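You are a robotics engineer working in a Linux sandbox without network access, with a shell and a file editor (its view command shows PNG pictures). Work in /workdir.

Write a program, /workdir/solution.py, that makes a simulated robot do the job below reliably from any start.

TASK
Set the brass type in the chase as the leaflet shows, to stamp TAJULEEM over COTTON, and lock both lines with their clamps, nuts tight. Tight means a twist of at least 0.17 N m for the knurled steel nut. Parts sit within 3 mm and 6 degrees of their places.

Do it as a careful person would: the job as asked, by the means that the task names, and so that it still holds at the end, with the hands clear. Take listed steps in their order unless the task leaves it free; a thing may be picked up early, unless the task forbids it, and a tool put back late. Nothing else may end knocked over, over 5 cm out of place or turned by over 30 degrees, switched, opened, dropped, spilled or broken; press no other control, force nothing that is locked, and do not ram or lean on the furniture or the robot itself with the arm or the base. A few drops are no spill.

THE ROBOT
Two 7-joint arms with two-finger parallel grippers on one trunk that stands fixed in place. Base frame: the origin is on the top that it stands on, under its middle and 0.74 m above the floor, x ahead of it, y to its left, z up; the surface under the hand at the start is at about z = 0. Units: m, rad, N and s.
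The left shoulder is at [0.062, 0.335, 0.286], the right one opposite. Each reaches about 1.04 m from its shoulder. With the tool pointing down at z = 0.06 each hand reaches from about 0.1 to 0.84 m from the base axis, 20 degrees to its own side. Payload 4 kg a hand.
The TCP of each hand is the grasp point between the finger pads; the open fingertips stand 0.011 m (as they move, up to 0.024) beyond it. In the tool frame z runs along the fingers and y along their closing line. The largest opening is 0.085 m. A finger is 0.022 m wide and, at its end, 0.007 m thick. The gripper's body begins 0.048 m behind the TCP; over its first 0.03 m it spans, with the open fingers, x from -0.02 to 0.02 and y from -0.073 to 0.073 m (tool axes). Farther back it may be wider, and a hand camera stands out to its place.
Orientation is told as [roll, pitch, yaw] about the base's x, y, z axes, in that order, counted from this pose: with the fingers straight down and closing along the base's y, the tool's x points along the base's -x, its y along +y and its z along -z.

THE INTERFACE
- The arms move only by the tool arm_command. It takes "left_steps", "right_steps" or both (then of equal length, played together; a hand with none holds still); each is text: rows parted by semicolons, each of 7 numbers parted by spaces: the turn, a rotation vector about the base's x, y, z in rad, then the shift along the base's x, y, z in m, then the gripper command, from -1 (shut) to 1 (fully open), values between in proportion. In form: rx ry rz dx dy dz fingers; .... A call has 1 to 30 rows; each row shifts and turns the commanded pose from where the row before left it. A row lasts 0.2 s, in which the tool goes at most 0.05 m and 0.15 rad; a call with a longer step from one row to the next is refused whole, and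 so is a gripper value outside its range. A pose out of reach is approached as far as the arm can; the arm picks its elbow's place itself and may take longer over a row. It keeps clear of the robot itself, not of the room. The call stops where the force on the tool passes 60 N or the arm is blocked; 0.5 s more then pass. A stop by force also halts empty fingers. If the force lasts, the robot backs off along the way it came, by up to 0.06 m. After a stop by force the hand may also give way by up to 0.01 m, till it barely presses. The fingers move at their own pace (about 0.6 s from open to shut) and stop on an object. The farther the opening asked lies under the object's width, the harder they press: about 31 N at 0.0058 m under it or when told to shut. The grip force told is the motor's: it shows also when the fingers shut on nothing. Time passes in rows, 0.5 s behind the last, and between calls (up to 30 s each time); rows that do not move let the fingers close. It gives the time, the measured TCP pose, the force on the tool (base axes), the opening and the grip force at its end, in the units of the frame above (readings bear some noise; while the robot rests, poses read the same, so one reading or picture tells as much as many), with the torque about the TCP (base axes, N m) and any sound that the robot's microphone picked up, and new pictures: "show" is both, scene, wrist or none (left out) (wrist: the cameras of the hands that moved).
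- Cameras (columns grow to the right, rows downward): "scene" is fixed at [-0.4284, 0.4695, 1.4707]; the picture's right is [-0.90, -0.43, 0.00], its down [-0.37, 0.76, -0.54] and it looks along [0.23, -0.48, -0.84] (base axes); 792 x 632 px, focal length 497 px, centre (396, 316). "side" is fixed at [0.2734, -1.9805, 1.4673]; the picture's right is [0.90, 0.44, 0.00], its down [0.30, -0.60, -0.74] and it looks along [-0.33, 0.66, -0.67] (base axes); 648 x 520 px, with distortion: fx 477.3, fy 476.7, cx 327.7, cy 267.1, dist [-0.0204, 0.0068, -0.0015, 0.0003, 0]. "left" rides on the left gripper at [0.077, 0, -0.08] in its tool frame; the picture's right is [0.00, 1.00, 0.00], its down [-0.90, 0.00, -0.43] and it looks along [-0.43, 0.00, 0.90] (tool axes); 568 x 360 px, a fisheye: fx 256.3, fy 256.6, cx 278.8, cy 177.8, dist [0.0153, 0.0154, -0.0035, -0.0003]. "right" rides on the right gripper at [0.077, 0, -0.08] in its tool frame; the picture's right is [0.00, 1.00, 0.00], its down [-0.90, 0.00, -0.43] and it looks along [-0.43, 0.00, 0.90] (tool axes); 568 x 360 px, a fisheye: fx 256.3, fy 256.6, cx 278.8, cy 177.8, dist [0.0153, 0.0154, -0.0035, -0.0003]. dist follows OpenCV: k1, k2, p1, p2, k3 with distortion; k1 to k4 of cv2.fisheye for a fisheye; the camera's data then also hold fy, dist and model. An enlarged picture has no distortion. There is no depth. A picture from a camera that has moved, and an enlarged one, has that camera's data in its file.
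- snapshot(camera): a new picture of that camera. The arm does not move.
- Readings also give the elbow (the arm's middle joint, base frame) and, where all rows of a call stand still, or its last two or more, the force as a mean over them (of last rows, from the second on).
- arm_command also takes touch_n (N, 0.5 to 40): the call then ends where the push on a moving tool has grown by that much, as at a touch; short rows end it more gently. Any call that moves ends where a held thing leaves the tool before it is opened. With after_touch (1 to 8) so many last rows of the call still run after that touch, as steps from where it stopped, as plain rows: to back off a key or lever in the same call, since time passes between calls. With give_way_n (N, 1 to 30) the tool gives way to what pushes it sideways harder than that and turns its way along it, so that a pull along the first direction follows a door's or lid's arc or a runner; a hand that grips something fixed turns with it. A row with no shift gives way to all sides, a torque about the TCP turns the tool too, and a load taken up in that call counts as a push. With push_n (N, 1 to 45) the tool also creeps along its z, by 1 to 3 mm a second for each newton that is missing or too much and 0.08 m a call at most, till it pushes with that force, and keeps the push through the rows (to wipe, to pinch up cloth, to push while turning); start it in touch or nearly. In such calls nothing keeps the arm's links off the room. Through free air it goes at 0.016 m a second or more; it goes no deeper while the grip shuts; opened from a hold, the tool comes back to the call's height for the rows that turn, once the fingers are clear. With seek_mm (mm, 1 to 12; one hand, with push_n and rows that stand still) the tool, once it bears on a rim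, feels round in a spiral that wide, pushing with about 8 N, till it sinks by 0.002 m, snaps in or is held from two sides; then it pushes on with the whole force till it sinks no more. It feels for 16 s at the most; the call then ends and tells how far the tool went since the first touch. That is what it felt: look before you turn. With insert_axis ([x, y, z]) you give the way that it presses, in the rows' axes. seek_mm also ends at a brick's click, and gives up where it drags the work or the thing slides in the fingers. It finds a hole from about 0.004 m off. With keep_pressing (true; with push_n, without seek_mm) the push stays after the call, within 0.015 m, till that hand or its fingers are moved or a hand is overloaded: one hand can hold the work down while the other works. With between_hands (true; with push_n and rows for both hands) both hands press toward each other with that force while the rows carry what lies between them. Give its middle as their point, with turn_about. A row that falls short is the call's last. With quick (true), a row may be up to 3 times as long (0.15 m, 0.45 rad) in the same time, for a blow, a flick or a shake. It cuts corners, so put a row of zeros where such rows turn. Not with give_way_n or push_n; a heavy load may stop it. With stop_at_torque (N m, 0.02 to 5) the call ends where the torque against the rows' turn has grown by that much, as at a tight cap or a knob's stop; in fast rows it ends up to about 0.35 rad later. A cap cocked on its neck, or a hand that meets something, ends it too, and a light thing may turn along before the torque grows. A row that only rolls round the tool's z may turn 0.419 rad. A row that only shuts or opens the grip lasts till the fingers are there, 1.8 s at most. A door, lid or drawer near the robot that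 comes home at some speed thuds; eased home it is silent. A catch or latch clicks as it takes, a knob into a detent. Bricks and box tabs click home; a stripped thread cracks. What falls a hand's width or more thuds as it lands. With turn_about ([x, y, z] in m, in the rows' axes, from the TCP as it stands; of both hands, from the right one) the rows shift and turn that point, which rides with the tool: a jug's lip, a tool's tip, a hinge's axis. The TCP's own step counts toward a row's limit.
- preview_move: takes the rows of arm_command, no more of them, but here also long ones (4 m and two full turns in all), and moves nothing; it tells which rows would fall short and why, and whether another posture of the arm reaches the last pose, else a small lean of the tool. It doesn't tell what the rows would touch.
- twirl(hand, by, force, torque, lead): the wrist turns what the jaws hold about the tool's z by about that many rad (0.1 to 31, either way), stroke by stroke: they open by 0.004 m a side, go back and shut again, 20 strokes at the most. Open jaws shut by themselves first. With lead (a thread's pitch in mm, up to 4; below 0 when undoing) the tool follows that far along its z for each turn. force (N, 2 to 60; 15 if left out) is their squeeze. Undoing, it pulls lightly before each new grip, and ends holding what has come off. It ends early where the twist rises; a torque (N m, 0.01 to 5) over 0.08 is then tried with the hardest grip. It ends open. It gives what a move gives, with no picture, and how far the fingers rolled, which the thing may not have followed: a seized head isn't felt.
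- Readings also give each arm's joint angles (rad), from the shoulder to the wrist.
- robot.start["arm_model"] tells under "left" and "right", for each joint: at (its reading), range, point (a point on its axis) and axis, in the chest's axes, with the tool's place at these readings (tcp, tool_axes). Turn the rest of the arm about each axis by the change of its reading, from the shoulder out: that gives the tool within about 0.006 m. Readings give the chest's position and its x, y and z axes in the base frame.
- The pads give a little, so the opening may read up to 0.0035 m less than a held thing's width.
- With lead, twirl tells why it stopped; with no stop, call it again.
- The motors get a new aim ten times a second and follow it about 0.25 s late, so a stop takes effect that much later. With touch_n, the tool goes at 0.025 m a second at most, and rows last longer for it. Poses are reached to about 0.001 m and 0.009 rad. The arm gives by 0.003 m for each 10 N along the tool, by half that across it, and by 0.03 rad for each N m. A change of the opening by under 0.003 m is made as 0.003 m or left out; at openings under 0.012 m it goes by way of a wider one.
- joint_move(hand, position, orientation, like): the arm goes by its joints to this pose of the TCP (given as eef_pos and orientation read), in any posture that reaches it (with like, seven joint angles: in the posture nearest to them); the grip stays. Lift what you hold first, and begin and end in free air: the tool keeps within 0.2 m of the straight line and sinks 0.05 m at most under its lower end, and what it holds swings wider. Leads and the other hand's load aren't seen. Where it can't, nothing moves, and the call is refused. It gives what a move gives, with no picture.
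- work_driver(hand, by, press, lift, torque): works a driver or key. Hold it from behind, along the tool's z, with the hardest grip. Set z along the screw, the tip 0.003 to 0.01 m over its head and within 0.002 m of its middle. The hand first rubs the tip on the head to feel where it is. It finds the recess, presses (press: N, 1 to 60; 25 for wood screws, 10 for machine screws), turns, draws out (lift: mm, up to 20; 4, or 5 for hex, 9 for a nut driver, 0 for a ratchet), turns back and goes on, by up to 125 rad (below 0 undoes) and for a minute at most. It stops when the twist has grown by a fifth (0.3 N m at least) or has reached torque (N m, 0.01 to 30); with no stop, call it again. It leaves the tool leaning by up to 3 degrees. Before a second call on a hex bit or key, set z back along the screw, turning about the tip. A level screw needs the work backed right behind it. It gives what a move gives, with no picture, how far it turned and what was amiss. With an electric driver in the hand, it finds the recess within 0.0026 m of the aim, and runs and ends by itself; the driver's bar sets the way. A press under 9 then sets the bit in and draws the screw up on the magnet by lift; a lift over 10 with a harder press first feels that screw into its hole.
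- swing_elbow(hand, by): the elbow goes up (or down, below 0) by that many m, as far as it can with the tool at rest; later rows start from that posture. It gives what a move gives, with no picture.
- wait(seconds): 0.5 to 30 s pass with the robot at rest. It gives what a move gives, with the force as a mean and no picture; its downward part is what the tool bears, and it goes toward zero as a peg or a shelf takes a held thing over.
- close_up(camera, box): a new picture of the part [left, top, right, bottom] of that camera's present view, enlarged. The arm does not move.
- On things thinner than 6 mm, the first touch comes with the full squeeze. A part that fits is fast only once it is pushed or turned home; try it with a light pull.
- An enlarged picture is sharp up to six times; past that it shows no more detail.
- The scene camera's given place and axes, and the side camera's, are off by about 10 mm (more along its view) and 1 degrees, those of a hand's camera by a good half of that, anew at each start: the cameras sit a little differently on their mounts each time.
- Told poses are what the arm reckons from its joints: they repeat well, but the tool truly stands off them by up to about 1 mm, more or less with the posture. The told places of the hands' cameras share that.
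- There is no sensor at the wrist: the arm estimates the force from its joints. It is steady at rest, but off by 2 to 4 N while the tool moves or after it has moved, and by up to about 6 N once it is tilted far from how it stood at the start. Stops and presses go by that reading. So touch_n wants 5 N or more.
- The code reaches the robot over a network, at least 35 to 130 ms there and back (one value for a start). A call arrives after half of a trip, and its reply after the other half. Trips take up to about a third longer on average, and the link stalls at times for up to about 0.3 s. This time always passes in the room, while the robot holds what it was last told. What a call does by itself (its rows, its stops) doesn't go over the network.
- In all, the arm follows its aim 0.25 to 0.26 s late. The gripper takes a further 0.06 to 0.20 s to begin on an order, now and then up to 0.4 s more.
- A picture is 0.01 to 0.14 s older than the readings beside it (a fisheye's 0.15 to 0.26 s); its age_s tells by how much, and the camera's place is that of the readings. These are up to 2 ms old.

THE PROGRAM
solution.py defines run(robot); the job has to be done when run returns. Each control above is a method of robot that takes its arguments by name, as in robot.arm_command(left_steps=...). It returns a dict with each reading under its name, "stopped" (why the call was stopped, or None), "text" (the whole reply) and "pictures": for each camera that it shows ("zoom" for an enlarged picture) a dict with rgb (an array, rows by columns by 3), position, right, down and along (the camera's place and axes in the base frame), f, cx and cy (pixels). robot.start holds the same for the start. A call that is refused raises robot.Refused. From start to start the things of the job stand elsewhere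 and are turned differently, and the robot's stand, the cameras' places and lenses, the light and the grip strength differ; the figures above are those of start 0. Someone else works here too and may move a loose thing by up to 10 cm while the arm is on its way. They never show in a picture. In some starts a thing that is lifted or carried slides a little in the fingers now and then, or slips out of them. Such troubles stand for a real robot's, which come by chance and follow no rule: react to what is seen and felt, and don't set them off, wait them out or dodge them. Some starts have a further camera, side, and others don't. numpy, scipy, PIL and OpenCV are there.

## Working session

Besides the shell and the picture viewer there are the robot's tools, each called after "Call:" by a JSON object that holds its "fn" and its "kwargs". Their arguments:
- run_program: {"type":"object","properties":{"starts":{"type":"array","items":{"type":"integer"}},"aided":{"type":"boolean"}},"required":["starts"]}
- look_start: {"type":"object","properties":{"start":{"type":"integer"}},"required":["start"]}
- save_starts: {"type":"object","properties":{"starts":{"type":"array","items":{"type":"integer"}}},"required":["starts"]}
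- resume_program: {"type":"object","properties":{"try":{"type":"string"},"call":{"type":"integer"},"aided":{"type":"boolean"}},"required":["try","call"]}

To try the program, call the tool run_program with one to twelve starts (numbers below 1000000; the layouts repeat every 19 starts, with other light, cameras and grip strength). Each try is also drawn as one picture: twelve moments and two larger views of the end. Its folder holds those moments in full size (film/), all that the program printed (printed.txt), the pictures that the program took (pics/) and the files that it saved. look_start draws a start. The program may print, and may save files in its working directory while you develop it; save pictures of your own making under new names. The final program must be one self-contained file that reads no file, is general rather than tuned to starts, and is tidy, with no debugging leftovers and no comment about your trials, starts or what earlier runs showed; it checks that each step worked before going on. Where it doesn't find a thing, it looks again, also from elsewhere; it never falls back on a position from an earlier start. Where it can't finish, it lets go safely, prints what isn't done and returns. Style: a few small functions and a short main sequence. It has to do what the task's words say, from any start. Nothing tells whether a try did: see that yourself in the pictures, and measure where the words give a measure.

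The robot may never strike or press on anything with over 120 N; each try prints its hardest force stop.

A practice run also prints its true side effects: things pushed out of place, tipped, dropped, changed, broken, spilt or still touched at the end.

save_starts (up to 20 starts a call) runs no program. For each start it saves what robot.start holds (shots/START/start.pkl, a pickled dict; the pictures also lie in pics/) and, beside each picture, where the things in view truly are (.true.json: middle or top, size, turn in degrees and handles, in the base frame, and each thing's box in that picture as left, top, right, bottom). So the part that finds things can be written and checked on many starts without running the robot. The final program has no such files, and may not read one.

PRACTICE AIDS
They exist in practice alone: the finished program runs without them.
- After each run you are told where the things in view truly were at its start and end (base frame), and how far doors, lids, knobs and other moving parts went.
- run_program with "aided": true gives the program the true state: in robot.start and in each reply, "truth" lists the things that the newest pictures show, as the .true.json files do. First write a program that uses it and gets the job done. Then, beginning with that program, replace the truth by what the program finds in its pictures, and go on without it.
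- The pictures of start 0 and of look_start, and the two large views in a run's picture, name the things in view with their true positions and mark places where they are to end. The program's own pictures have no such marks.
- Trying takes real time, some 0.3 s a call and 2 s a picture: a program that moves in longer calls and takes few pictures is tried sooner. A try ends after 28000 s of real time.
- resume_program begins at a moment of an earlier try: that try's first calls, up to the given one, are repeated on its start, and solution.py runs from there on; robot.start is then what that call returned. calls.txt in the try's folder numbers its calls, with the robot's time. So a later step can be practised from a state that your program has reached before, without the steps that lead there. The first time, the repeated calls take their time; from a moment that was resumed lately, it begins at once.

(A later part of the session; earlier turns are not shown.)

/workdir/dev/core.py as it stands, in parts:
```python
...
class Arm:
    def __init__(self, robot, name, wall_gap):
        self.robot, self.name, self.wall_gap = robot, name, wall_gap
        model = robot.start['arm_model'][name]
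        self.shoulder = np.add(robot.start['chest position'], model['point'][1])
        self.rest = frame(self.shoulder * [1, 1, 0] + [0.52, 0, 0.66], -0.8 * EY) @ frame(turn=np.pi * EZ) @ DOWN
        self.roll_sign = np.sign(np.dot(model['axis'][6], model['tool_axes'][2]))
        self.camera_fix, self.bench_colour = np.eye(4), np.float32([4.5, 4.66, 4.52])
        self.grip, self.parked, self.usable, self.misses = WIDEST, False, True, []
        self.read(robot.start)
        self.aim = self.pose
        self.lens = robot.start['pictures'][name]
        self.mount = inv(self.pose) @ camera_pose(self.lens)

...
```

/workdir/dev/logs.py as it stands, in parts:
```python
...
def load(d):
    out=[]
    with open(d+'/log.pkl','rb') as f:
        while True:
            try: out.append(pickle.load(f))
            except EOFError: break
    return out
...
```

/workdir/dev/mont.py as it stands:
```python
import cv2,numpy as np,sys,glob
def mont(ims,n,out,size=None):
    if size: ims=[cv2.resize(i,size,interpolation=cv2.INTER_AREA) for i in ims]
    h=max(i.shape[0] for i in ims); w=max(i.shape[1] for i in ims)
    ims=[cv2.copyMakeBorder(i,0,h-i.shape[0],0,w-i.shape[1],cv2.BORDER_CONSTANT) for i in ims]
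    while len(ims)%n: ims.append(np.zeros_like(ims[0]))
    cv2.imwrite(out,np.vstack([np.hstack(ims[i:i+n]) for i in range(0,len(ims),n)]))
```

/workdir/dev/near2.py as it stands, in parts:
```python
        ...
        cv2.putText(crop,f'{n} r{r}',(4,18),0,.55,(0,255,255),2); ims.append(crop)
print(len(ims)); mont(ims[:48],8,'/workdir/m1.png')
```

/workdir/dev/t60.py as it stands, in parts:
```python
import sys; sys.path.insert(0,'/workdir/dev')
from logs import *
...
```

Call:
{"fn": "run_program", "kwargs": {"starts": [311,312,313,314,315,316], "aided": false}}

```text
start 311: the program ran to its end; ended at 2123 s after 1477 calls; force stops 0; side effects: none; picture: runs/068_start311/film.png
truly, at the start (base frame, m): brass t letter middle [0.364, 0.164, 0.02], turned 140.0 degrees; brass a letter middle [0.437, 0.452, 0.012], turned -17.0 degrees; brass j letter middle [0.245, 0.514, 0.012], turned -2.0 degrees; brass u letter middle [0.539, 0.05, 0.012], turned -69.0 degrees; brass l letter middle [0.152, 0.691, 0.012], turned -10.0 degrees; brass e letter middle [0.401, 0.011, 0.007], turned 129.0 degrees; brass e letter middle [0.456, 0.256, 0.012], turned 118.0 degrees; brass m letter middle [0.142, 0.38, 0.012], turned 143.0 degrees; blue wedge clamp middle [0.19, 0.528, 0.01], turned 83.0 degrees; blank spacer middle [0.254, 0.347, 0.01], turned -28.0 degrees; brass c letter middle [0.422, 0.608, 0.007], turned 132.0 degrees; brass o letter middle [0.322, -0.038, 0.012], turned -129.0 degrees; brass t letter middle [0.179, 0.601, 0.012], turned 119.0 degrees; brass t letter middle [0.234, 0.199, 0.012], turned 5.0 degrees; brass o letter middle [0.437, 0.499, 0.012], turned -98.0 degrees; brass n letter middle [0.237, 0.035, 0.012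], turned -7.0 degrees
truly, at the end (base frame, m): brass t letter middle [0.329, 0.358, 0.02], turned -90.0 degrees; brass a letter middle [0.381, 0.316, 0.02], turned -90.0 degrees; brass u letter middle [0.382, 0.343, 0.02], turned -90.0 degrees; brass l letter middle [0.382, 0.357, 0.02], turned -90.0 degrees; brass e letter middle [0.381, 0.383, 0.02], turned -90.0 degrees; brass e letter middle [0.382, 0.37, 0.02], turned -90.0 degrees; brass m letter middle [0.382, 0.4, 0.02], turned -90.0 degrees; blue wedge clamp middle [0.382, 0.439, 0.018], turned -90.0 degrees; blank spacer middle [0.33, 0.404, 0.018], turned 90.0 degrees; brass c letter middle [0.329, 0.312, 0.02], turned -90.0 degrees; brass o letter middle [0.329, 0.328, 0.02], turned -90.0 degrees; brass t letter middle [0.381, 0.301, 0.02], turned -90.0 degrees; brass t letter middle [0.329, 0.344, 0.02], turned -90.0 degrees; brass o letter middle [0.33, 0.374, 0.02], turned -90.0 degrees; brass n letter middle [0.33, 0.39, 0.02], turned 90.0 degrees; blank spacer middle [0.329, 0.299, 0.018], turned -90.0 degrees
Trying again: the fingers are empty
Trying again: the fingers are empty
Trying again: the fingers are empty
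Both lines are locked.

start 312: the program ran to its end; ended at 1842 s after 1289 calls; force stops 0; side effects: none; picture: runs/068_start312/film.png
truly, at the start (base frame, m): brass t letter middle [0.24, -0.25, 0.012], turned 15.0 degrees; brass a letter middle [0.273, -0.096, 0.012], turned 54.0 degrees; brass j letter middle [0.438, -0.034, 0.012], turned 96.0 degrees; brass u letter middle [0.437, -0.35, 0.012], turned 166.0 degrees; brass l letter middle [0.431, 0.107, 0.012], turned -130.0 degrees; brass e letter middle [0.455, -0.483, 0.012], turned 118.0 degrees; brass e letter middle [0.229, -0.48, 0.012], turned -23.0 degrees; brass m letter middle [0.15, 0.087, 0.012], turned 150.0 degrees; blue wedge clamp middle [0.111, 0.004, 0.01], turned -114.0 degrees; blank spacer middle [0.436, -0.2, 0.01], turned -169.0 degrees; brass c letter middle [0.539, 0.243, 0.012], turned -96.0 degrees; brass o letter middle [0.435, -0.265, 0.012], turned -123.0 degrees; brass t letter middle [0.322, 0.31, 0.012], turned 119.0 degrees; brass t letter middle [0.122, -0.208, 0.012], turned -149.0 degrees; brass o letter middle [0.441, -0.129, 0.012], turned 125.0 degrees; brass n letter middle [0.163, -0.368, 0.012], turned -99.0 degrees
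truly, at the end (base frame, m): brass t letter middle [0.381, -0.199, 0.02], turned -90.0 degrees; brass a letter middle [0.381, -0.184, 0.02], turned -90.0 degrees; brass j letter middle [0.381, -0.17, 0.02], turned -90.0 degrees; brass u letter middle [0.381, -0.157, 0.02], turned -90.0 degrees; brass l letter middle [0.381, -0.143, 0.02], turned -90.0 degrees; brass e letter middle [0.382, -0.13, 0.02], turned -90.0 degrees; brass e letter middle [0.382, -0.117, 0.02], turned -90.0 degrees; brass m letter middle [0.382, -0.1, 0.02], turned -90.0 degrees; blue wedge clamp middle [0.33, -0.062, 0.018], turned -90.0 degrees; blank spacer middle [0.33, -0.096, 0.018], turned -90.0 degrees; brass c letter middle [0.329, -0.187, 0.02], turned -90.0 degrees; brass o letter middle [0.329, -0.171, 0.02], turned -90.0 degrees; brass t letter middle [0.329, -0.156, 0.02], turned -90.0 degrees; brass t letter middle [0.329, -0.142, 0.02], turned -90.0 degrees; brass o letter middle [0.33, -0.126, 0.02], turned -90.0 degrees; brass n letter middle [0.33, -0.11, 0.02], turned -90.0 degrees
Trying again: the fingers are empty
Both lines are locked.

start 313: the program ran to its end; ended at 1639 s after 1161 calls; force stops 0; side effects: none; picture: runs/068_start313/film.png
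truly, at the start (base frame, m): brass t letter middle [0.215, 0.106, 0.012], turned -7.0 degrees; brass a letter middle [0.534, -0.241, 0.012], turned -10.0 degrees; brass j letter middle [0.228, 0.373, 0.012], turned -71.0 degrees; brass u letter middle [0.233, -0.043, 0.012], turned 126.0 degrees; brass l letter middle [0.233, 0.143, 0.012], turned 92.0 degrees; brass e letter middle [0.237, 0.053, 0.012], turned -1.0 degrees; brass e letter middle [0.447, -0.059, 0.012], turned 32.0 degrees; brass m letter middle [0.453, 0.139, 0.012], turned 99.0 degrees; blue wedge clamp middle [0.129, 0.157, 0.01], turned 31.0 degrees; blank spacer middle [0.189, 0.307, 0.01], turned 106.0 degrees; brass c letter middle [0.196, 0.227, 0.012], turned 80.0 degrees; brass o letter middle [0.424, -0.29, 0.009], turned 133.0 degrees; brass t letter middle [0.25, 0.474, 0.012], turned -66.0 degrees; brass t letter middle [0.237, 0.019, 0.012], turned 97.0 degrees; brass o letter middle [0.449, 0.234, 0.012], turned 75.0 degrees; brass n letter middle [0.133, 0.042, 0.012], turned 47.0 degrees
truly, at the end (base frame, m): brass t letter middle [0.329, 0.058, 0.02], turned -90.0 degrees; brass a letter middle [0.381, 0.015, 0.02], turned -90.0 degrees; brass j letter middle [0.381, 0.029, 0.02], turned -90.0 degrees; brass u letter middle [0.381, 0.043, 0.02], turned -90.0 degrees; brass l letter middle [0.381, 0.057, 0.02], turned -90.0 degrees; brass e letter middle [0.381, 0.07, 0.02], turned -90.0 degrees; brass e letter middle [0.381, 0.083, 0.02], turned -90.0 degrees; brass m letter middle [0.381, 0.099, 0.02], turned -90.0 degrees; blue wedge clamp middle [0.381, 0.138, 0.018], turned -90.0 degrees; brass c letter middle [0.329, 0.012, 0.02], turned -90.0 degrees; brass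 o letter middle [0.329, 0.073, 0.02], turned -90.0 degrees; brass t letter middle [0.329, 0.044, 0.02], turned -90.0 degrees; brass t letter middle [0.381, 0.0, 0.02], turned -90.0 degrees; brass o letter middle [0.329, 0.028, 0.02], turned -90.0 degrees; brass n letter middle [0.329, 0.09, 0.02], turned 90.0 degrees; blank spacer middle [0.33, 0.103, 0.018], turned 90.0 degrees
Both lines are locked.

start 314: the program ran to its end; ended at 1613 s after 1132 calls; force stops 0; side effects: none; picture: runs/068_start314/film.png
truly, at the start (base frame, m): brass t letter middle [0.433, 0.124, 0.012], turned -170.0 degrees; brass a letter middle [0.458, -0.276, 0.012], turned -57.0 degrees; brass j letter middle [0.47, 0.36, 0.012], turned -1.0 degrees; brass u letter middle [0.088, -0.094, 0.012], turned 26.0 degrees; brass l letter middle [0.195, 0.167, 0.012], turned -71.0 degrees; brass e letter middle [0.112, -0.2, 0.012], turned -112.0 degrees; brass e letter middle [0.321, -0.139, 0.02], turned 112.0 degrees; brass m letter middle [0.21, 0.086, 0.012], turned -90.0 degrees; blue wedge clamp middle [0.109, 0.21, 0.01], turned -72.0 degrees; blank spacer middle [0.349, 0.403, 0.018], turned -55.0 degrees; brass c letter middle [0.235, 0.347, 0.012], turned -171.0 degrees; brass o letter middle [0.251, -0.143, 0.012], turned -110.0 degrees; brass t letter middle [0.235, 0.471, 0.012], turned 4.0 degrees; brass t letter middle [0.234, 0.205, 0.012], turned 11.0 degrees; brass o letter middle [0.458, 0.178, 0.012], turned 32.0 degrees; brass n letter middle [0.313, -0.184, 0.02], turned 109.0 degrees
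truly, at the end (base frame, m): brass t letter middle [0.329, 0.058, 0.02], turned -90.0 degrees; brass a letter middle [0.381, 0.016, 0.02], turned -90.0 degrees; brass j letter middle [0.381, 0.03, 0.02], turned -90.0 degrees; brass u letter middle [0.381, 0.043, 0.02], turned -90.0 degrees; brass l letter middle [0.381, 0.057, 0.02], turned -90.0 degrees; brass e letter middle [0.381, 0.083, 0.02], turned -90.0 degrees; brass e letter middle [0.381, 0.07, 0.02], turned -90.0 degrees; brass m letter middle [0.382, 0.1, 0.02], turned -90.0 degrees; blue wedge clamp middle [0.33, 0.139, 0.018], turned -90.0 degrees; blank spacer middle [0.33, 0.104, 0.018], turned 90.0 degrees; brass c letter middle [0.329, 0.013, 0.02], turned -90.0 degrees; brass o letter middle [0.329, 0.074, 0.02], turned -90.0 degrees; brass t letter middle [0.381, 0.001, 0.02], turned -90.0 degrees; brass t letter middle [0.329, 0.044, 0.02], turned -90.0 degrees; brass o letter middle [0.329, 0.029, 0.02], turned -90.0 degrees; brass n letter middle [0.329, 0.09, 0.02], turned 90.0 degrees
Trying again: the clamp did not go in
Both lines are locked.

start 315: the program ran to its end; ended at 1603 s after 1120 calls; force stops 0; side effects: none; picture: runs/068_start315/film.png
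truly, at the start (base frame, m): brass t letter middle [0.473, -0.271, 0.012], turned -85.0 degrees; brass a letter middle [0.439, -0.138, 0.012], turned 66.0 degrees; brass j letter middle [0.436, 0.04, 0.012], turned 43.0 degrees; brass u letter middle [0.46, -0.189, 0.012], turned -92.0 degrees; brass l letter middle [0.288, 0.326, 0.012], turned -124.0 degrees; brass e letter middle [0.26, -0.226, 0.012], turned -173.0 degrees; brass e letter middle [0.47, -0.443, 0.012], turned 54.0 degrees; brass m letter middle [0.212, -0.03, 0.012], turned -117.0 degrees; blue wedge clamp middle [0.115, -0.061, 0.01], turned 122.0 degrees; blank spacer middle [0.2, 0.175, 0.01], turned -37.0 degrees; brass c letter middle [0.466, -0.048, 0.012], turned 148.0 degrees; brass o letter middle [0.253, -0.498, 0.012], turned 2.0 degrees; brass t letter middle [0.22, 0.08, 0.012], turned 92.0 degrees; brass t letter middle [0.449, -0.372, 0.012], turned -85.0 degrees; brass o letter middle [0.161, 0.131, 0.012], turned -146.0 degrees; brass n letter middle [0.176, -0.14, 0.012], turned -79.0 degrees
truly, at the end (base frame, m): brass t letter middle [0.381, -0.199, 0.02], turned -90.0 degrees; brass a letter middle [0.381, -0.184, 0.02], turned -90.0 degrees; brass j letter middle [0.381, -0.17, 0.02], turned -90.0 degrees; brass u letter middle [0.381, -0.157, 0.02], turned -90.0 degrees; brass l letter middle [0.381, -0.143, 0.02], turned -90.0 degrees; brass e letter middle [0.382, -0.117, 0.02], turned -90.0 degrees; brass e letter middle [0.381, -0.13, 0.02], turned -90.0 degrees; brass m letter middle [0.382, -0.1, 0.02], turned -90.0 degrees; blue wedge clamp middle [0.329, -0.062, 0.018], turned -90.0 degrees; blank spacer middle [0.329, -0.2, 0.018], turned 90.0 degrees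; brass c letter middle [0.329, -0.187, 0.02], turned -90.0 degrees; brass o letter middle [0.33, -0.126, 0.02], turned 90.0 degrees; brass t letter middle [0.329, -0.156, 0.02], turned -90.0 degrees; brass t letter middle [0.329, -0.142, 0.02], turned -90.0 degrees; brass o letter middle [0.329, -0.171, 0.02], turned -90.0 degrees; brass n letter middle [0.329, -0.11, 0.02], turned -90.0 degrees
Trying again: the fingers are empty
Both lines are locked.

start 316: the program ran to its end; ended at 1720 s after 1136 calls; force stops 0; side effects: none; picture: runs/068_start316/film.png
truly, at the start (base frame, m): brass t letter middle [0.357, -0.094, 0.02], turned 80.0 degrees; brass a letter middle [0.31, -0.09, 0.02], turned -48.0 degrees; brass j letter middle [0.098, 0.267, 0.012], turned 96.0 degrees; brass u letter middle [0.306, -0.035, 0.02], turned -131.0 degrees; brass l letter middle [0.264, 0.172, 0.012], turned 71.0 degrees; brass e letter middle [0.152, 0.128, 0.012], turned 65.0 degrees; brass e letter middle [0.353, -0.138, 0.02], turned 36.0 degrees; brass m letter middle [0.298, 0.342, 0.02], turned 94.0 degrees; blue wedge clamp middle [0.204, 0.071, 0.01], turned 143.0 degrees; blank spacer middle [0.461, 0.055, 0.01], turned -23.0 degrees; brass c letter middle [0.231, 0.447, 0.012], turned -2.0 degrees; brass o letter middle [0.196, -0.123, 0.012], turned -146.0 degrees; brass t letter middle [0.446, 0.622, 0.012], turned 90.0 degrees; brass t letter middle [0.163, 0.2, 0.012], turned 131.0 degrees; brass o letter middle [0.457, 0.488, 0.012], turned -79.0 degrees; brass n letter middle [0.445, 0.116, 0.012], turned -111.0 degrees
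truly, at the end (base frame, m): brass t letter middle [0.381, 0.1, 0.02], turned -90.0 degrees; brass a letter middle [0.381, 0.116, 0.02], turned -90.0 degrees; brass j letter middle [0.381, 0.13, 0.02], turned -90.0 degrees; brass u letter middle [0.381, 0.143, 0.02], turned -90.0 degrees; brass l letter middle [0.381, 0.157, 0.02], turned -90.0 degrees; brass e letter middle [0.381, 0.17, 0.02], turned -90.0 degrees; brass e letter middle [0.381, 0.183, 0.02], turned -90.0 degrees; brass m letter middle [0.381, 0.199, 0.02], turned -90.0 degrees; blue wedge clamp middle [0.382, 0.239, 0.018], turned -90.0 degrees; blank spacer middle [0.329, 0.099, 0.018], turned -90.0 degrees; brass o letter middle [0.329, 0.128, 0.02], turned -90.0 degrees; brass t letter middle [0.329, 0.158, 0.02], turned -90.0 degrees; brass t letter middle [0.329, 0.144, 0.02], turned -90.0 degrees; brass o letter middle [0.33, 0.173, 0.02], turned -90.0 degrees; brass n letter middle [0.329, 0.19, 0.02], turned -90.0 degrees; blank spacer middle [0.329, 0.204, 0.018], turned 90.0 degrees
Trying again: the left hand did not get there
Both lines are locked.
```

Call:
{"fn": "run_program", "kwargs": {"starts": [317,318,319,320,321,322], "aided": false}}

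```text
start 317: the program ran to its end; ended at 1624 s after 1171 calls; force stops 0; side effects: none; picture: runs/069_start317/film.png
truly, at the start (base frame, m): brass t letter middle [0.191, 0.001, 0.012], turned -66.0 degrees; brass a letter middle [0.237, 0.264, 0.012], turned 41.0 degrees; brass j letter middle [0.38, 0.332, 0.02], turned -45.0 degrees; brass u letter middle [0.193, -0.178, 0.012], turned 8.0 degrees; brass l letter middle [0.451, 0.439, 0.012], turned 163.0 degrees; brass e letter middle [0.213, -0.08, 0.012], turned -127.0 degrees; brass e letter middle [0.232, -0.001, 0.012], turned 4.0 degrees; brass m letter middle [0.484, 0.545, 0.012], turned 53.0 degrees; blue wedge clamp middle [0.19, 0.23, 0.01], turned 84.0 degrees; blank spacer middle [0.254, 0.207, 0.01], turned -149.0 degrees; brass c letter middle [0.187, 0.462, 0.012], turned 156.0 degrees; brass o letter middle [0.338, -0.187, 0.009], turned 6.0 degrees; brass t letter middle [0.275, 0.58, 0.012], turned 15.0 degrees; brass t letter middle [0.1, 0.009, 0.012], turned 135.0 degrees; brass o letter middle [0.438, 0.294, 0.012], turned 19.0 degrees; brass n letter middle [0.16, 0.094, 0.012], turned -166.0 degrees
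truly, at the end (base frame, m): brass t letter middle [0.329, 0.158, 0.02], turned -90.0 degrees; brass a letter middle [0.381, 0.116, 0.02], turned -90.0 degrees; brass j letter middle [0.381, 0.13, 0.02], turned -90.0 degrees; brass u letter middle [0.381, 0.143, 0.02], turned -90.0 degrees; brass l letter middle [0.381, 0.157, 0.02], turned -90.0 degrees; brass e letter middle [0.381, 0.17, 0.02], turned -90.0 degrees; brass e letter middle [0.381, 0.183, 0.02], turned -90.0 degrees; brass m letter middle [0.381, 0.2, 0.02], turned -90.0 degrees; blue wedge clamp middle [0.381, 0.238, 0.018], turned -91.0 degrees; blank spacer middle [0.329, 0.204, 0.018], turned -90.0 degrees; brass c letter middle [0.329, 0.112, 0.02], turned -90.0 degrees; brass o letter middle [0.329, 0.174, 0.02], turned -90.0 degrees; brass t letter middle [0.38, 0.101, 0.02], turned -90.0 degrees; brass t letter middle [0.329, 0.144, 0.02], turned -90.0 degrees; brass o letter middle [0.329, 0.128, 0.02], turned -90.0 degrees; brass n letter middle [0.329, 0.19, 0.02], turned -90.0 degrees
Both lines are locked.

start 318: the program ran to its end; ended at 1943 s after 1350 calls; force stops 0; side effects: none; picture: runs/069_start318/film.png
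truly, at the start (base frame, m): brass t letter middle [0.461, 0.099, 0.012], turned 22.0 degrees; brass a letter middle [0.374, 0.091, 0.012], turned 48.0 degrees; brass j letter middle [0.008, 0.133, 0.012], turned -144.0 degrees; brass u letter middle [0.266, -0.133, 0.012], turned 5.0 degrees; brass l letter middle [0.063, 0.034, 0.021], turned -159.0 degrees; brass e letter middle [0.526, -0.13, 0.012], turned -18.0 degrees; brass e letter middle [0.634, 0.014, 0.02], turned 80.0 degrees; brass m letter middle [0.277, 0.103, 0.012], turned 10.0 degrees; blue wedge clamp middle [0.279, -0.266, 0.01], turned 152.0 degrees; blank spacer middle [0.228, 0.093, 0.01], turned -140.0 degrees; brass c letter middle [0.115, -0.142, 0.012], turned -112.0 degrees; brass o letter middle [0.52, 0.106, 0.012], turned -76.0 degrees; brass t letter middle [0.043, -0.209, 0.012], turned 151.0 degrees; brass t letter middle [0.635, -0.251, 0.012], turned -27.0 degrees; brass o letter middle [0.217, -0.107, 0.012], turned -63.0 degrees; brass n letter middle [0.655, -0.101, 0.011], turned -167.0 degrees
truly, at the end (base frame, m): brass t letter middle [0.392, -0.022, 0.02], turned 0.0 degrees; brass a letter middle [0.434, 0.03, 0.02], turned 0.0 degrees; brass j letter middle [0.42, 0.03, 0.02], turned 0.0 degrees; brass u letter middle [0.406, 0.03, 0.02], turned 0.0 degrees; brass l letter middle [0.392, 0.03, 0.02], turned 0.0 degrees; brass e letter middle [0.38, 0.03, 0.02], turned 0.0 degrees; brass e letter middle [0.366, 0.03, 0.02], turned 0.0 degrees; brass m letter middle [0.35, 0.03, 0.02], turned 0.0 degrees; blue wedge clamp middle [0.312, 0.03, 0.018], turned 1.0 degrees; blank spacer middle [0.346, -0.022, 0.018], turned -180.0 degrees; brass c letter middle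 [0.438, -0.022, 0.02], turned 0.0 degrees; brass o letter middle [0.376, -0.022, 0.02], turned -180.0 degrees; brass t letter middle [0.449, 0.03, 0.02], turned 0.0 degrees; brass t letter middle [0.406, -0.022, 0.02], turned 0.0 degrees; brass o letter middle [0.422, -0.022, 0.02], turned 0.0 degrees; brass n letter middle [0.36, -0.022, 0.02], turned 0.0 degrees
Trying again: there is no way to take hold of the L
Trying again: there is no way to take hold of the L
Trying again: the N is no longer where it was
Both lines are locked.

start 319: the program ran to its end; ended at 1354 s after 1025 calls; force stops 0; side effects: none; picture: runs/069_start319/film.png
truly, at the start (base frame, m): brass t letter middle [0.745, -0.163, 0.012], turned 25.0 degrees; brass a letter middle [0.446, -0.256, 0.012], turned -84.0 degrees; brass j letter middle [0.173, -0.072, 0.023], turned 178.0 degrees; brass u letter middle [0.633, -0.147, 0.012], turned 26.0 degrees; brass l letter middle [0.331, -0.199, 0.012], turned 0.0 degrees; brass e letter middle [0.653, -0.106, 0.012], turned -17.0 degrees; brass e letter middle [0.723, 0.149, 0.012], turned -64.0 degrees; brass m letter middle [0.289, 0.102, 0.012], turned 74.0 degrees; blue wedge clamp middle [0.19, -0.139, 0.01], turned -71.0 degrees; blank spacer middle [0.248, -0.164, 0.01], turned 132.0 degrees; brass c letter middle [0.112, -0.069, 0.022], turned 155.0 degrees; brass o letter middle [0.467, -0.076, 0.012], turned -10.0 degrees; brass t letter middle [0.38, -0.106, 0.012], turned 24.0 degrees; brass t letter middle [0.407, -0.161, 0.012], turned -13.0 degrees; brass o letter middle [0.547, -0.097, 0.012], turned 60.0 degrees; brass n letter middle [0.46, 0.113, 0.012], turned -60.0 degrees
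truly, at the end (base frame, m): brass t letter middle [0.45, 0.031, 0.02], turned 0.0 degrees; brass a letter middle [0.434, 0.031, 0.02], turned 0.0 degrees; brass j letter middle [0.42, 0.031, 0.02], turned 0.0 degrees; brass u letter middle [0.407, 0.031, 0.02], turned 0.0 degrees; brass l letter middle [0.393, 0.031, 0.02], turned 0.0 degrees; brass e letter middle [0.38, 0.031, 0.02], turned 0.0 degrees; brass e letter middle [0.367, 0.031, 0.02], turned 0.0 degrees; brass m letter middle [0.351, 0.031, 0.02], turned 0.0 degrees; blue wedge clamp middle [0.311, 0.031, 0.018], turned 0.0 degrees; blank spacer middle [0.347, -0.021, 0.018], turned -180.0 degrees; brass c letter middle [0.438, -0.021, 0.02], turned 0.0 degrees; brass o letter middle [0.422, -0.021, 0.02], turned 0.0 degrees; brass t letter middle [0.406, -0.021, 0.02], turned 0.0 degrees; brass t letter middle [0.392, -0.021, 0.02], turned 0.0 degrees; brass o letter middle [0.377, -0.021, 0.02], turned 0.0 degrees; brass n letter middle [0.36, -0.021, 0.02], turned 0.0 degrees
Both lines are locked.

start 320: the program ran to its end; ended at 1901 s after 1338 calls; force stops 0; side effects: none; picture: runs/069_start320/film.png
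truly, at the start (base frame, m): brass t letter middle [0.121, 0.056, 0.012], turned -7.0 degrees; brass a letter middle [0.266, 0.157, 0.012], turned 107.0 degrees; brass j letter middle [0.246, 0.33, 0.006], turned -63.0 degrees; brass u letter middle [0.276, 0.208, 0.012], turned -34.0 degrees; brass l letter middle [0.426, 0.583, 0.012], turned -106.0 degrees; brass e letter middle [0.421, 0.003, 0.012], turned -9.0 degrees; brass e letter middle [0.471, -0.016, 0.012], turned -20.0 degrees; brass m letter middle [0.439, 0.344, 0.012], turned -41.0 degrees; blue wedge clamp middle [0.231, 0.211, 0.01], turned 88.0 degrees; blank spacer middle [0.459, 0.513, 0.01], turned 138.0 degrees; brass c letter middle [0.226, 0.456, 0.012], turned 155.0 degrees; brass o letter middle [0.445, -0.162, 0.012], turned 120.0 degrees; brass t letter middle [0.474, 0.284, 0.012], turned -116.0 degrees; brass t letter middle [0.129, 0.193, 0.012], turned 148.0 degrees; brass o letter middle [0.224, 0.063, 0.012], turned -77.0 degrees; brass n letter middle [0.176, 0.149, 0.012], turned 167.0 degrees
truly, at the end (base frame, m): brass t letter middle [0.329, 0.144, 0.02], turned -90.0 degrees; brass a letter middle [0.381, 0.116, 0.02], turned -90.0 degrees; brass j letter middle [0.381, 0.13, 0.02], turned -90.0 degrees; brass u letter middle [0.381, 0.143, 0.02], turned -90.0 degrees; brass l letter middle [0.381, 0.157, 0.02], turned -90.0 degrees; brass e letter middle [0.381, 0.17, 0.02], turned -90.0 degrees; brass e letter middle [0.381, 0.183, 0.02], turned -90.0 degrees; brass m letter middle [0.381, 0.2, 0.02], turned -90.0 degrees; blue wedge clamp middle [0.329, 0.238, 0.018], turned -90.0 degrees; blank spacer middle [0.329, 0.204, 0.018], turned -90.0 degrees; brass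 c letter middle [0.329, 0.112, 0.02], turned -90.0 degrees; brass o letter middle [0.329, 0.174, 0.02], turned 90.0 degrees; brass t letter middle [0.381, 0.101, 0.02], turned -90.0 degrees; brass t letter middle [0.329, 0.158, 0.02], turned -90.0 degrees; brass o letter middle [0.329, 0.128, 0.02], turned 90.0 degrees; brass n letter middle [0.329, 0.19, 0.02], turned 90.0 degrees
Trying again: the spacer did not go in
Trying again: the nut does not turn on its stud
Both lines are locked.

start 321: the program ran to its end; ended at 1620 s after 1110 calls; force stops 0; side effects: none; picture: runs/069_start321/film.png
truly, at the start (base frame, m): brass t letter middle [0.233, -0.242, 0.012], turned -144.0 degrees; brass a letter middle [0.156, 0.227, 0.012], turned -27.0 degrees; brass j letter middle [0.557, 0.455, 0.012], turned 19.0 degrees; brass u letter middle [0.465, -0.081, 0.012], turned -101.0 degrees; brass l letter middle [0.463, 0.23, 0.012], turned 75.0 degrees; brass e letter middle [0.15, -0.142, 0.012], turned 177.0 degrees; brass e letter middle [0.107, -0.095, 0.012], turned -14.0 degrees; brass m letter middle [0.439, -0.035, 0.012], turned -93.0 degrees; blue wedge clamp middle [0.216, 0.326, 0.01], turned -53.0 degrees; blank spacer middle [0.193, 0.141, 0.01], turned -74.0 degrees; brass c letter middle [0.143, 0.297, 0.012], turned 69.0 degrees; brass o letter middle [0.21, -0.13, 0.012], turned 64.0 degrees; brass t letter middle [0.299, 0.514, 0.012], turned -62.0 degrees; brass t letter middle [0.226, -0.17, 0.012], turned 44.0 degrees; brass o letter middle [0.265, 0.123, 0.012], turned 101.0 degrees; brass n letter middle [0.167, -0.213, 0.012], turned 161.0 degrees
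truly, at the end (base frame, m): brass t letter middle [0.381, 0.001, 0.02], turned -90.0 degrees; brass a letter middle [0.381, 0.016, 0.02], turned -90.0 degrees; brass j letter middle [0.381, 0.03, 0.02], turned -90.0 degrees; brass u letter middle [0.381, 0.044, 0.02], turned -90.0 degrees; brass l letter middle [0.381, 0.058, 0.02], turned -90.0 degrees; brass e letter middle [0.381, 0.084, 0.02], turned -90.0 degrees; brass e letter middle [0.381, 0.071, 0.02], turned -90.0 degrees; brass m letter middle [0.381, 0.1, 0.02], turned -90.0 degrees; blue wedge clamp middle [0.329, 0.139, 0.018], turned -90.0 degrees; blank spacer middle [0.329, 0.0, 0.018], turned -90.0 degrees; brass c letter middle [0.329, 0.013, 0.02], turned -90.0 degrees; brass o letter middle [0.329, 0.029, 0.02], turned 90.0 degrees; brass t letter middle [0.329, 0.044, 0.02], turned -90.0 degrees; brass t letter middle [0.329, 0.058, 0.02], turned -90.0 degrees; brass o letter middle [0.329, 0.074, 0.02], turned -90.0 degrees; brass n letter middle [0.329, 0.091, 0.02], turned -90.0 degrees
Both lines are locked.

start 322: the program ran to its end; ended at 2208 s after 1434 calls; force stops 0; side effects: none; picture: runs/069_start322/film.png
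truly, at the start (base frame, m): brass t letter middle [0.476, -0.333, 0.012], turned -72.0 degrees; brass a letter middle [0.507, -0.196, 0.012], turned -176.0 degrees; brass j letter middle [0.271, 0.102, 0.012], turned -26.0 degrees; brass u letter middle [0.221, -0.281, 0.012], turned 101.0 degrees; brass l letter middle [0.453, 0.243, 0.012], turned 118.0 degrees; brass e letter middle [0.417, -0.079, 0.007], turned -19.0 degrees; brass e letter middle [0.445, -0.045, 0.012], turned -143.0 degrees; brass m letter middle [0.229, 0.144, 0.012], turned 99.0 degrees; blue wedge clamp middle [0.249, 0.046, 0.01], turned 21.0 degrees; blank spacer middle [0.231, 0.419, 0.01], turned 175.0 degrees; brass c letter middle [0.14, 0.109, 0.012], turned -153.0 degrees; brass o letter middle [0.143, -0.199, 0.012], turned 98.0 degrees; brass t letter middle [0.207, 0.247, 0.012], turned -50.0 degrees; brass t letter middle [0.136, 0.043, 0.012], turned 158.0 degrees; brass o letter middle [0.181, -0.078, 0.012], turned 160.0 degrees; brass n letter middle [0.25, -0.202, 0.012], turned -100.0 degrees
truly, at the end (base frame, m): brass t letter middle [0.33, 0.057, 0.02], turned -90.0 degrees; brass a letter middle [0.381, 0.015, 0.02], turned -90.0 degrees; brass j letter middle [0.381, 0.029, 0.02], turned -90.0 degrees; brass u letter middle [0.381, 0.042, 0.02], turned -90.0 degrees; brass l letter middle [0.382, 0.056, 0.02], turned -90.0 degrees; brass e letter middle [0.382, 0.082, 0.02], turned -90.0 degrees; brass e letter middle [0.381, 0.069, 0.02], turned -90.0 degrees; brass m letter middle [0.382, 0.099, 0.02], turned -90.0 degrees; blue wedge clamp middle [0.329, 0.137, 0.018], turned -91.0 degrees; blank spacer middle [0.329, -0.002, 0.018], turned -90.0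 degrees; brass c letter middle [0.329, 0.011, 0.02], turned -90.0 degrees; brass o letter middle [0.329, 0.073, 0.02], turned -90.0 degrees; brass t letter middle [0.329, 0.043, 0.02], turned -90.0 degrees; brass t letter middle [0.381, 0.0, 0.02], turned -90.0 degrees; brass o letter middle [0.329, 0.027, 0.02], turned 90.0 degrees; brass n letter middle [0.33, 0.089, 0.02], turned -90.0 degrees
Trying again: the fingers are empty
Trying again: the T is no longer where it was
Trying again: the fingers are empty
Trying again: the left hand did not get there
Trying again: the fingers are empty
Trying again: the fingers are empty
Both lines are locked.
```

```bash
cd /workdir && cat > dev/ends2.py <<'PY'
# the last picture of each run that shows the whole chase, drawn as from above
import sys,glob,json,cv2,numpy as np
sys.path.insert(0,'/workdir/dev')
from mont import mont
ims=[]
for arg in sys.argv[1:]:
    run,x,y,yaw=arg.split(':'); x,y,yaw=float(x),float(y),np.radians(float(yaw))
    u,v=np.meshgrid(np.linspace(-0.11,0.11,660),np.linspace(0.06,-0.06,360))
    P=np.stack([x+u*np.cos(yaw)-v*np.sin(yaw),y+u*np.sin(yaw)+v*np.cos(yaw),0*u+0.029],-1)
    fs=sorted(glob.glob(f'/workdir/runs/{run}/pics/*_zoom.json'),key=lambda f:int(f.split('/')[-1].split('_')[0]))
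    best=None
    for f in fs[-7:]:
        c=json.load(open(f)); im=cv2.imread(f[:-4]+'png'); q=P-np.array(c['position']); z=q@c['along']
        a=c['cx']+c['f']*(q@c['right'])/z; b=c['cy']+c['f']*(q@c['down'])/z
        cover=((a>0)&(b>0)&(a<im.shape[1])&(b<im.shape[0])).mean()
        key=round(cover,1)+1e-3*c['position'][2]
        if best is None or key>best[0]: best=key,cv2.remap(im,np.float32(a),np.float32(b),cv2.INTER_CUBIC),f
    im=best[1][:,::-1].copy(); cv2.putText(im,run+' (mirrored) '+best[2].split('/')[-1][:4],(4,18),0,.55,(0,255,255),2); ims.append(cv2.resize(im,(528,288),interpolation=cv2.INTER_AREA))
mont(ims,2,'/workdir/m1.png')
PY
python3 dev/ends2.py 068_start311:0.355:0.381:-90 068_start312:0.355:-0.119:-90 068_start313:0.355:0.081:-90 068_start314:0.355:0.081:-90 068_start315:0.355:-0.119:-90 068_start316:0.355:0.181:-90
```

```text
(no output)
```

View /workdir/m1.png

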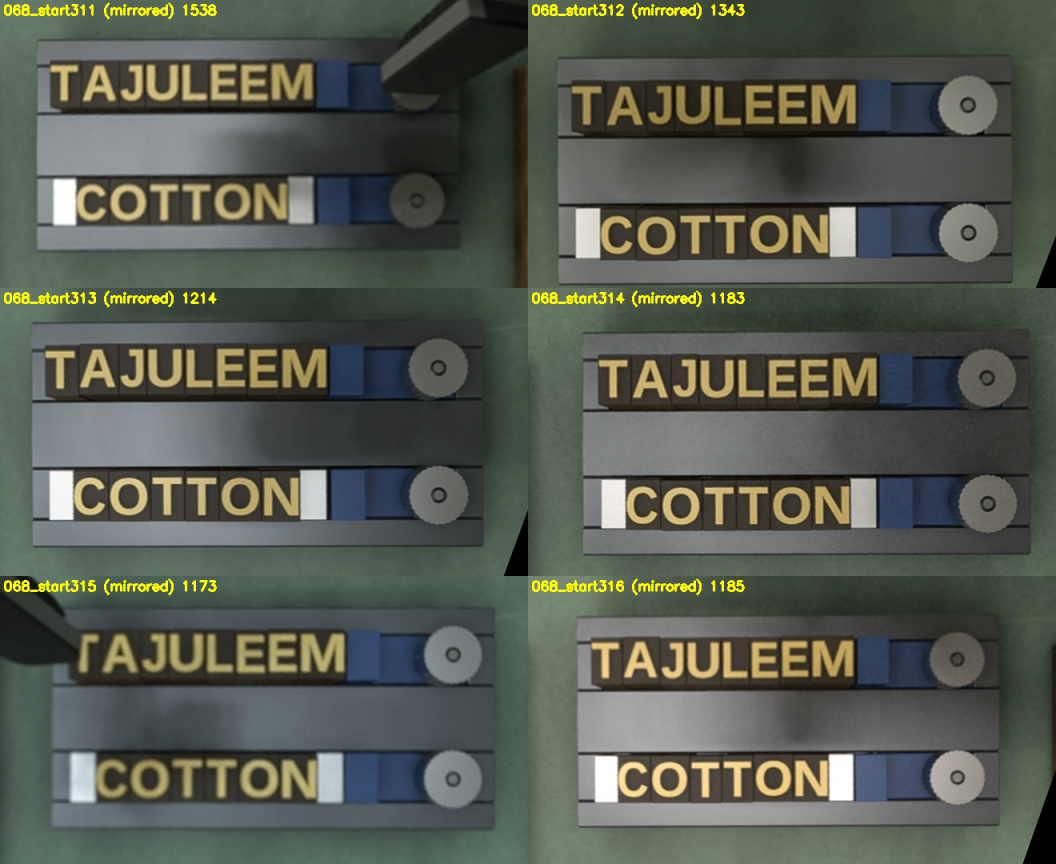

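```bash
cd /workdir && cmp solution.py dev/final_v5.py && echo same && python3 -m py_compile solution.py && python3 dev/ends2.py 069_start317:0.355:0.181:-90 069_start318:0.369:0.004:0 069_start319:0.369:0.005:0 069_start320:0.355:0.181:-90 069_start321:0.355:0.081:-90 069_start322:0.355:0.08:-90; ls -la m1.png; grep -n -i -E "open\(|np\.load|pickle|imwrite|imread|truth|DEV" solution.py | head
```

```text
same
-rw-r--r-- 1 agent agent 1135065 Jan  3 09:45 m1.png
```

View /workdir/m1.png

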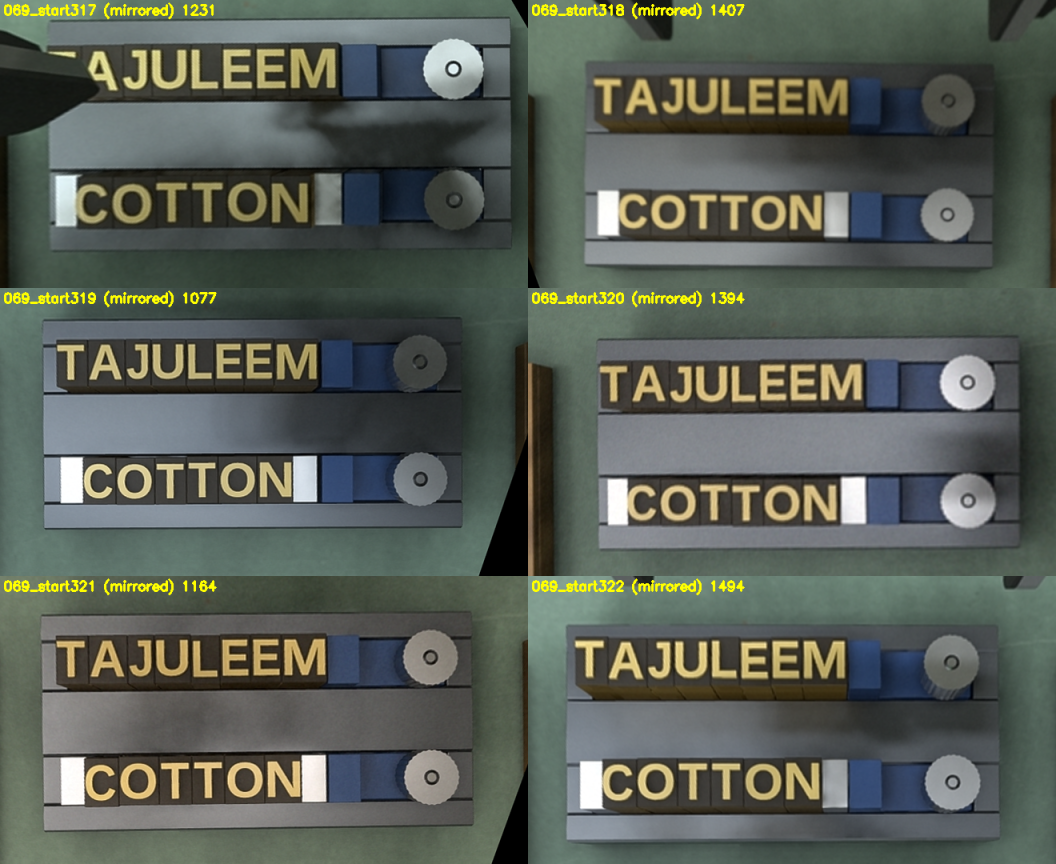

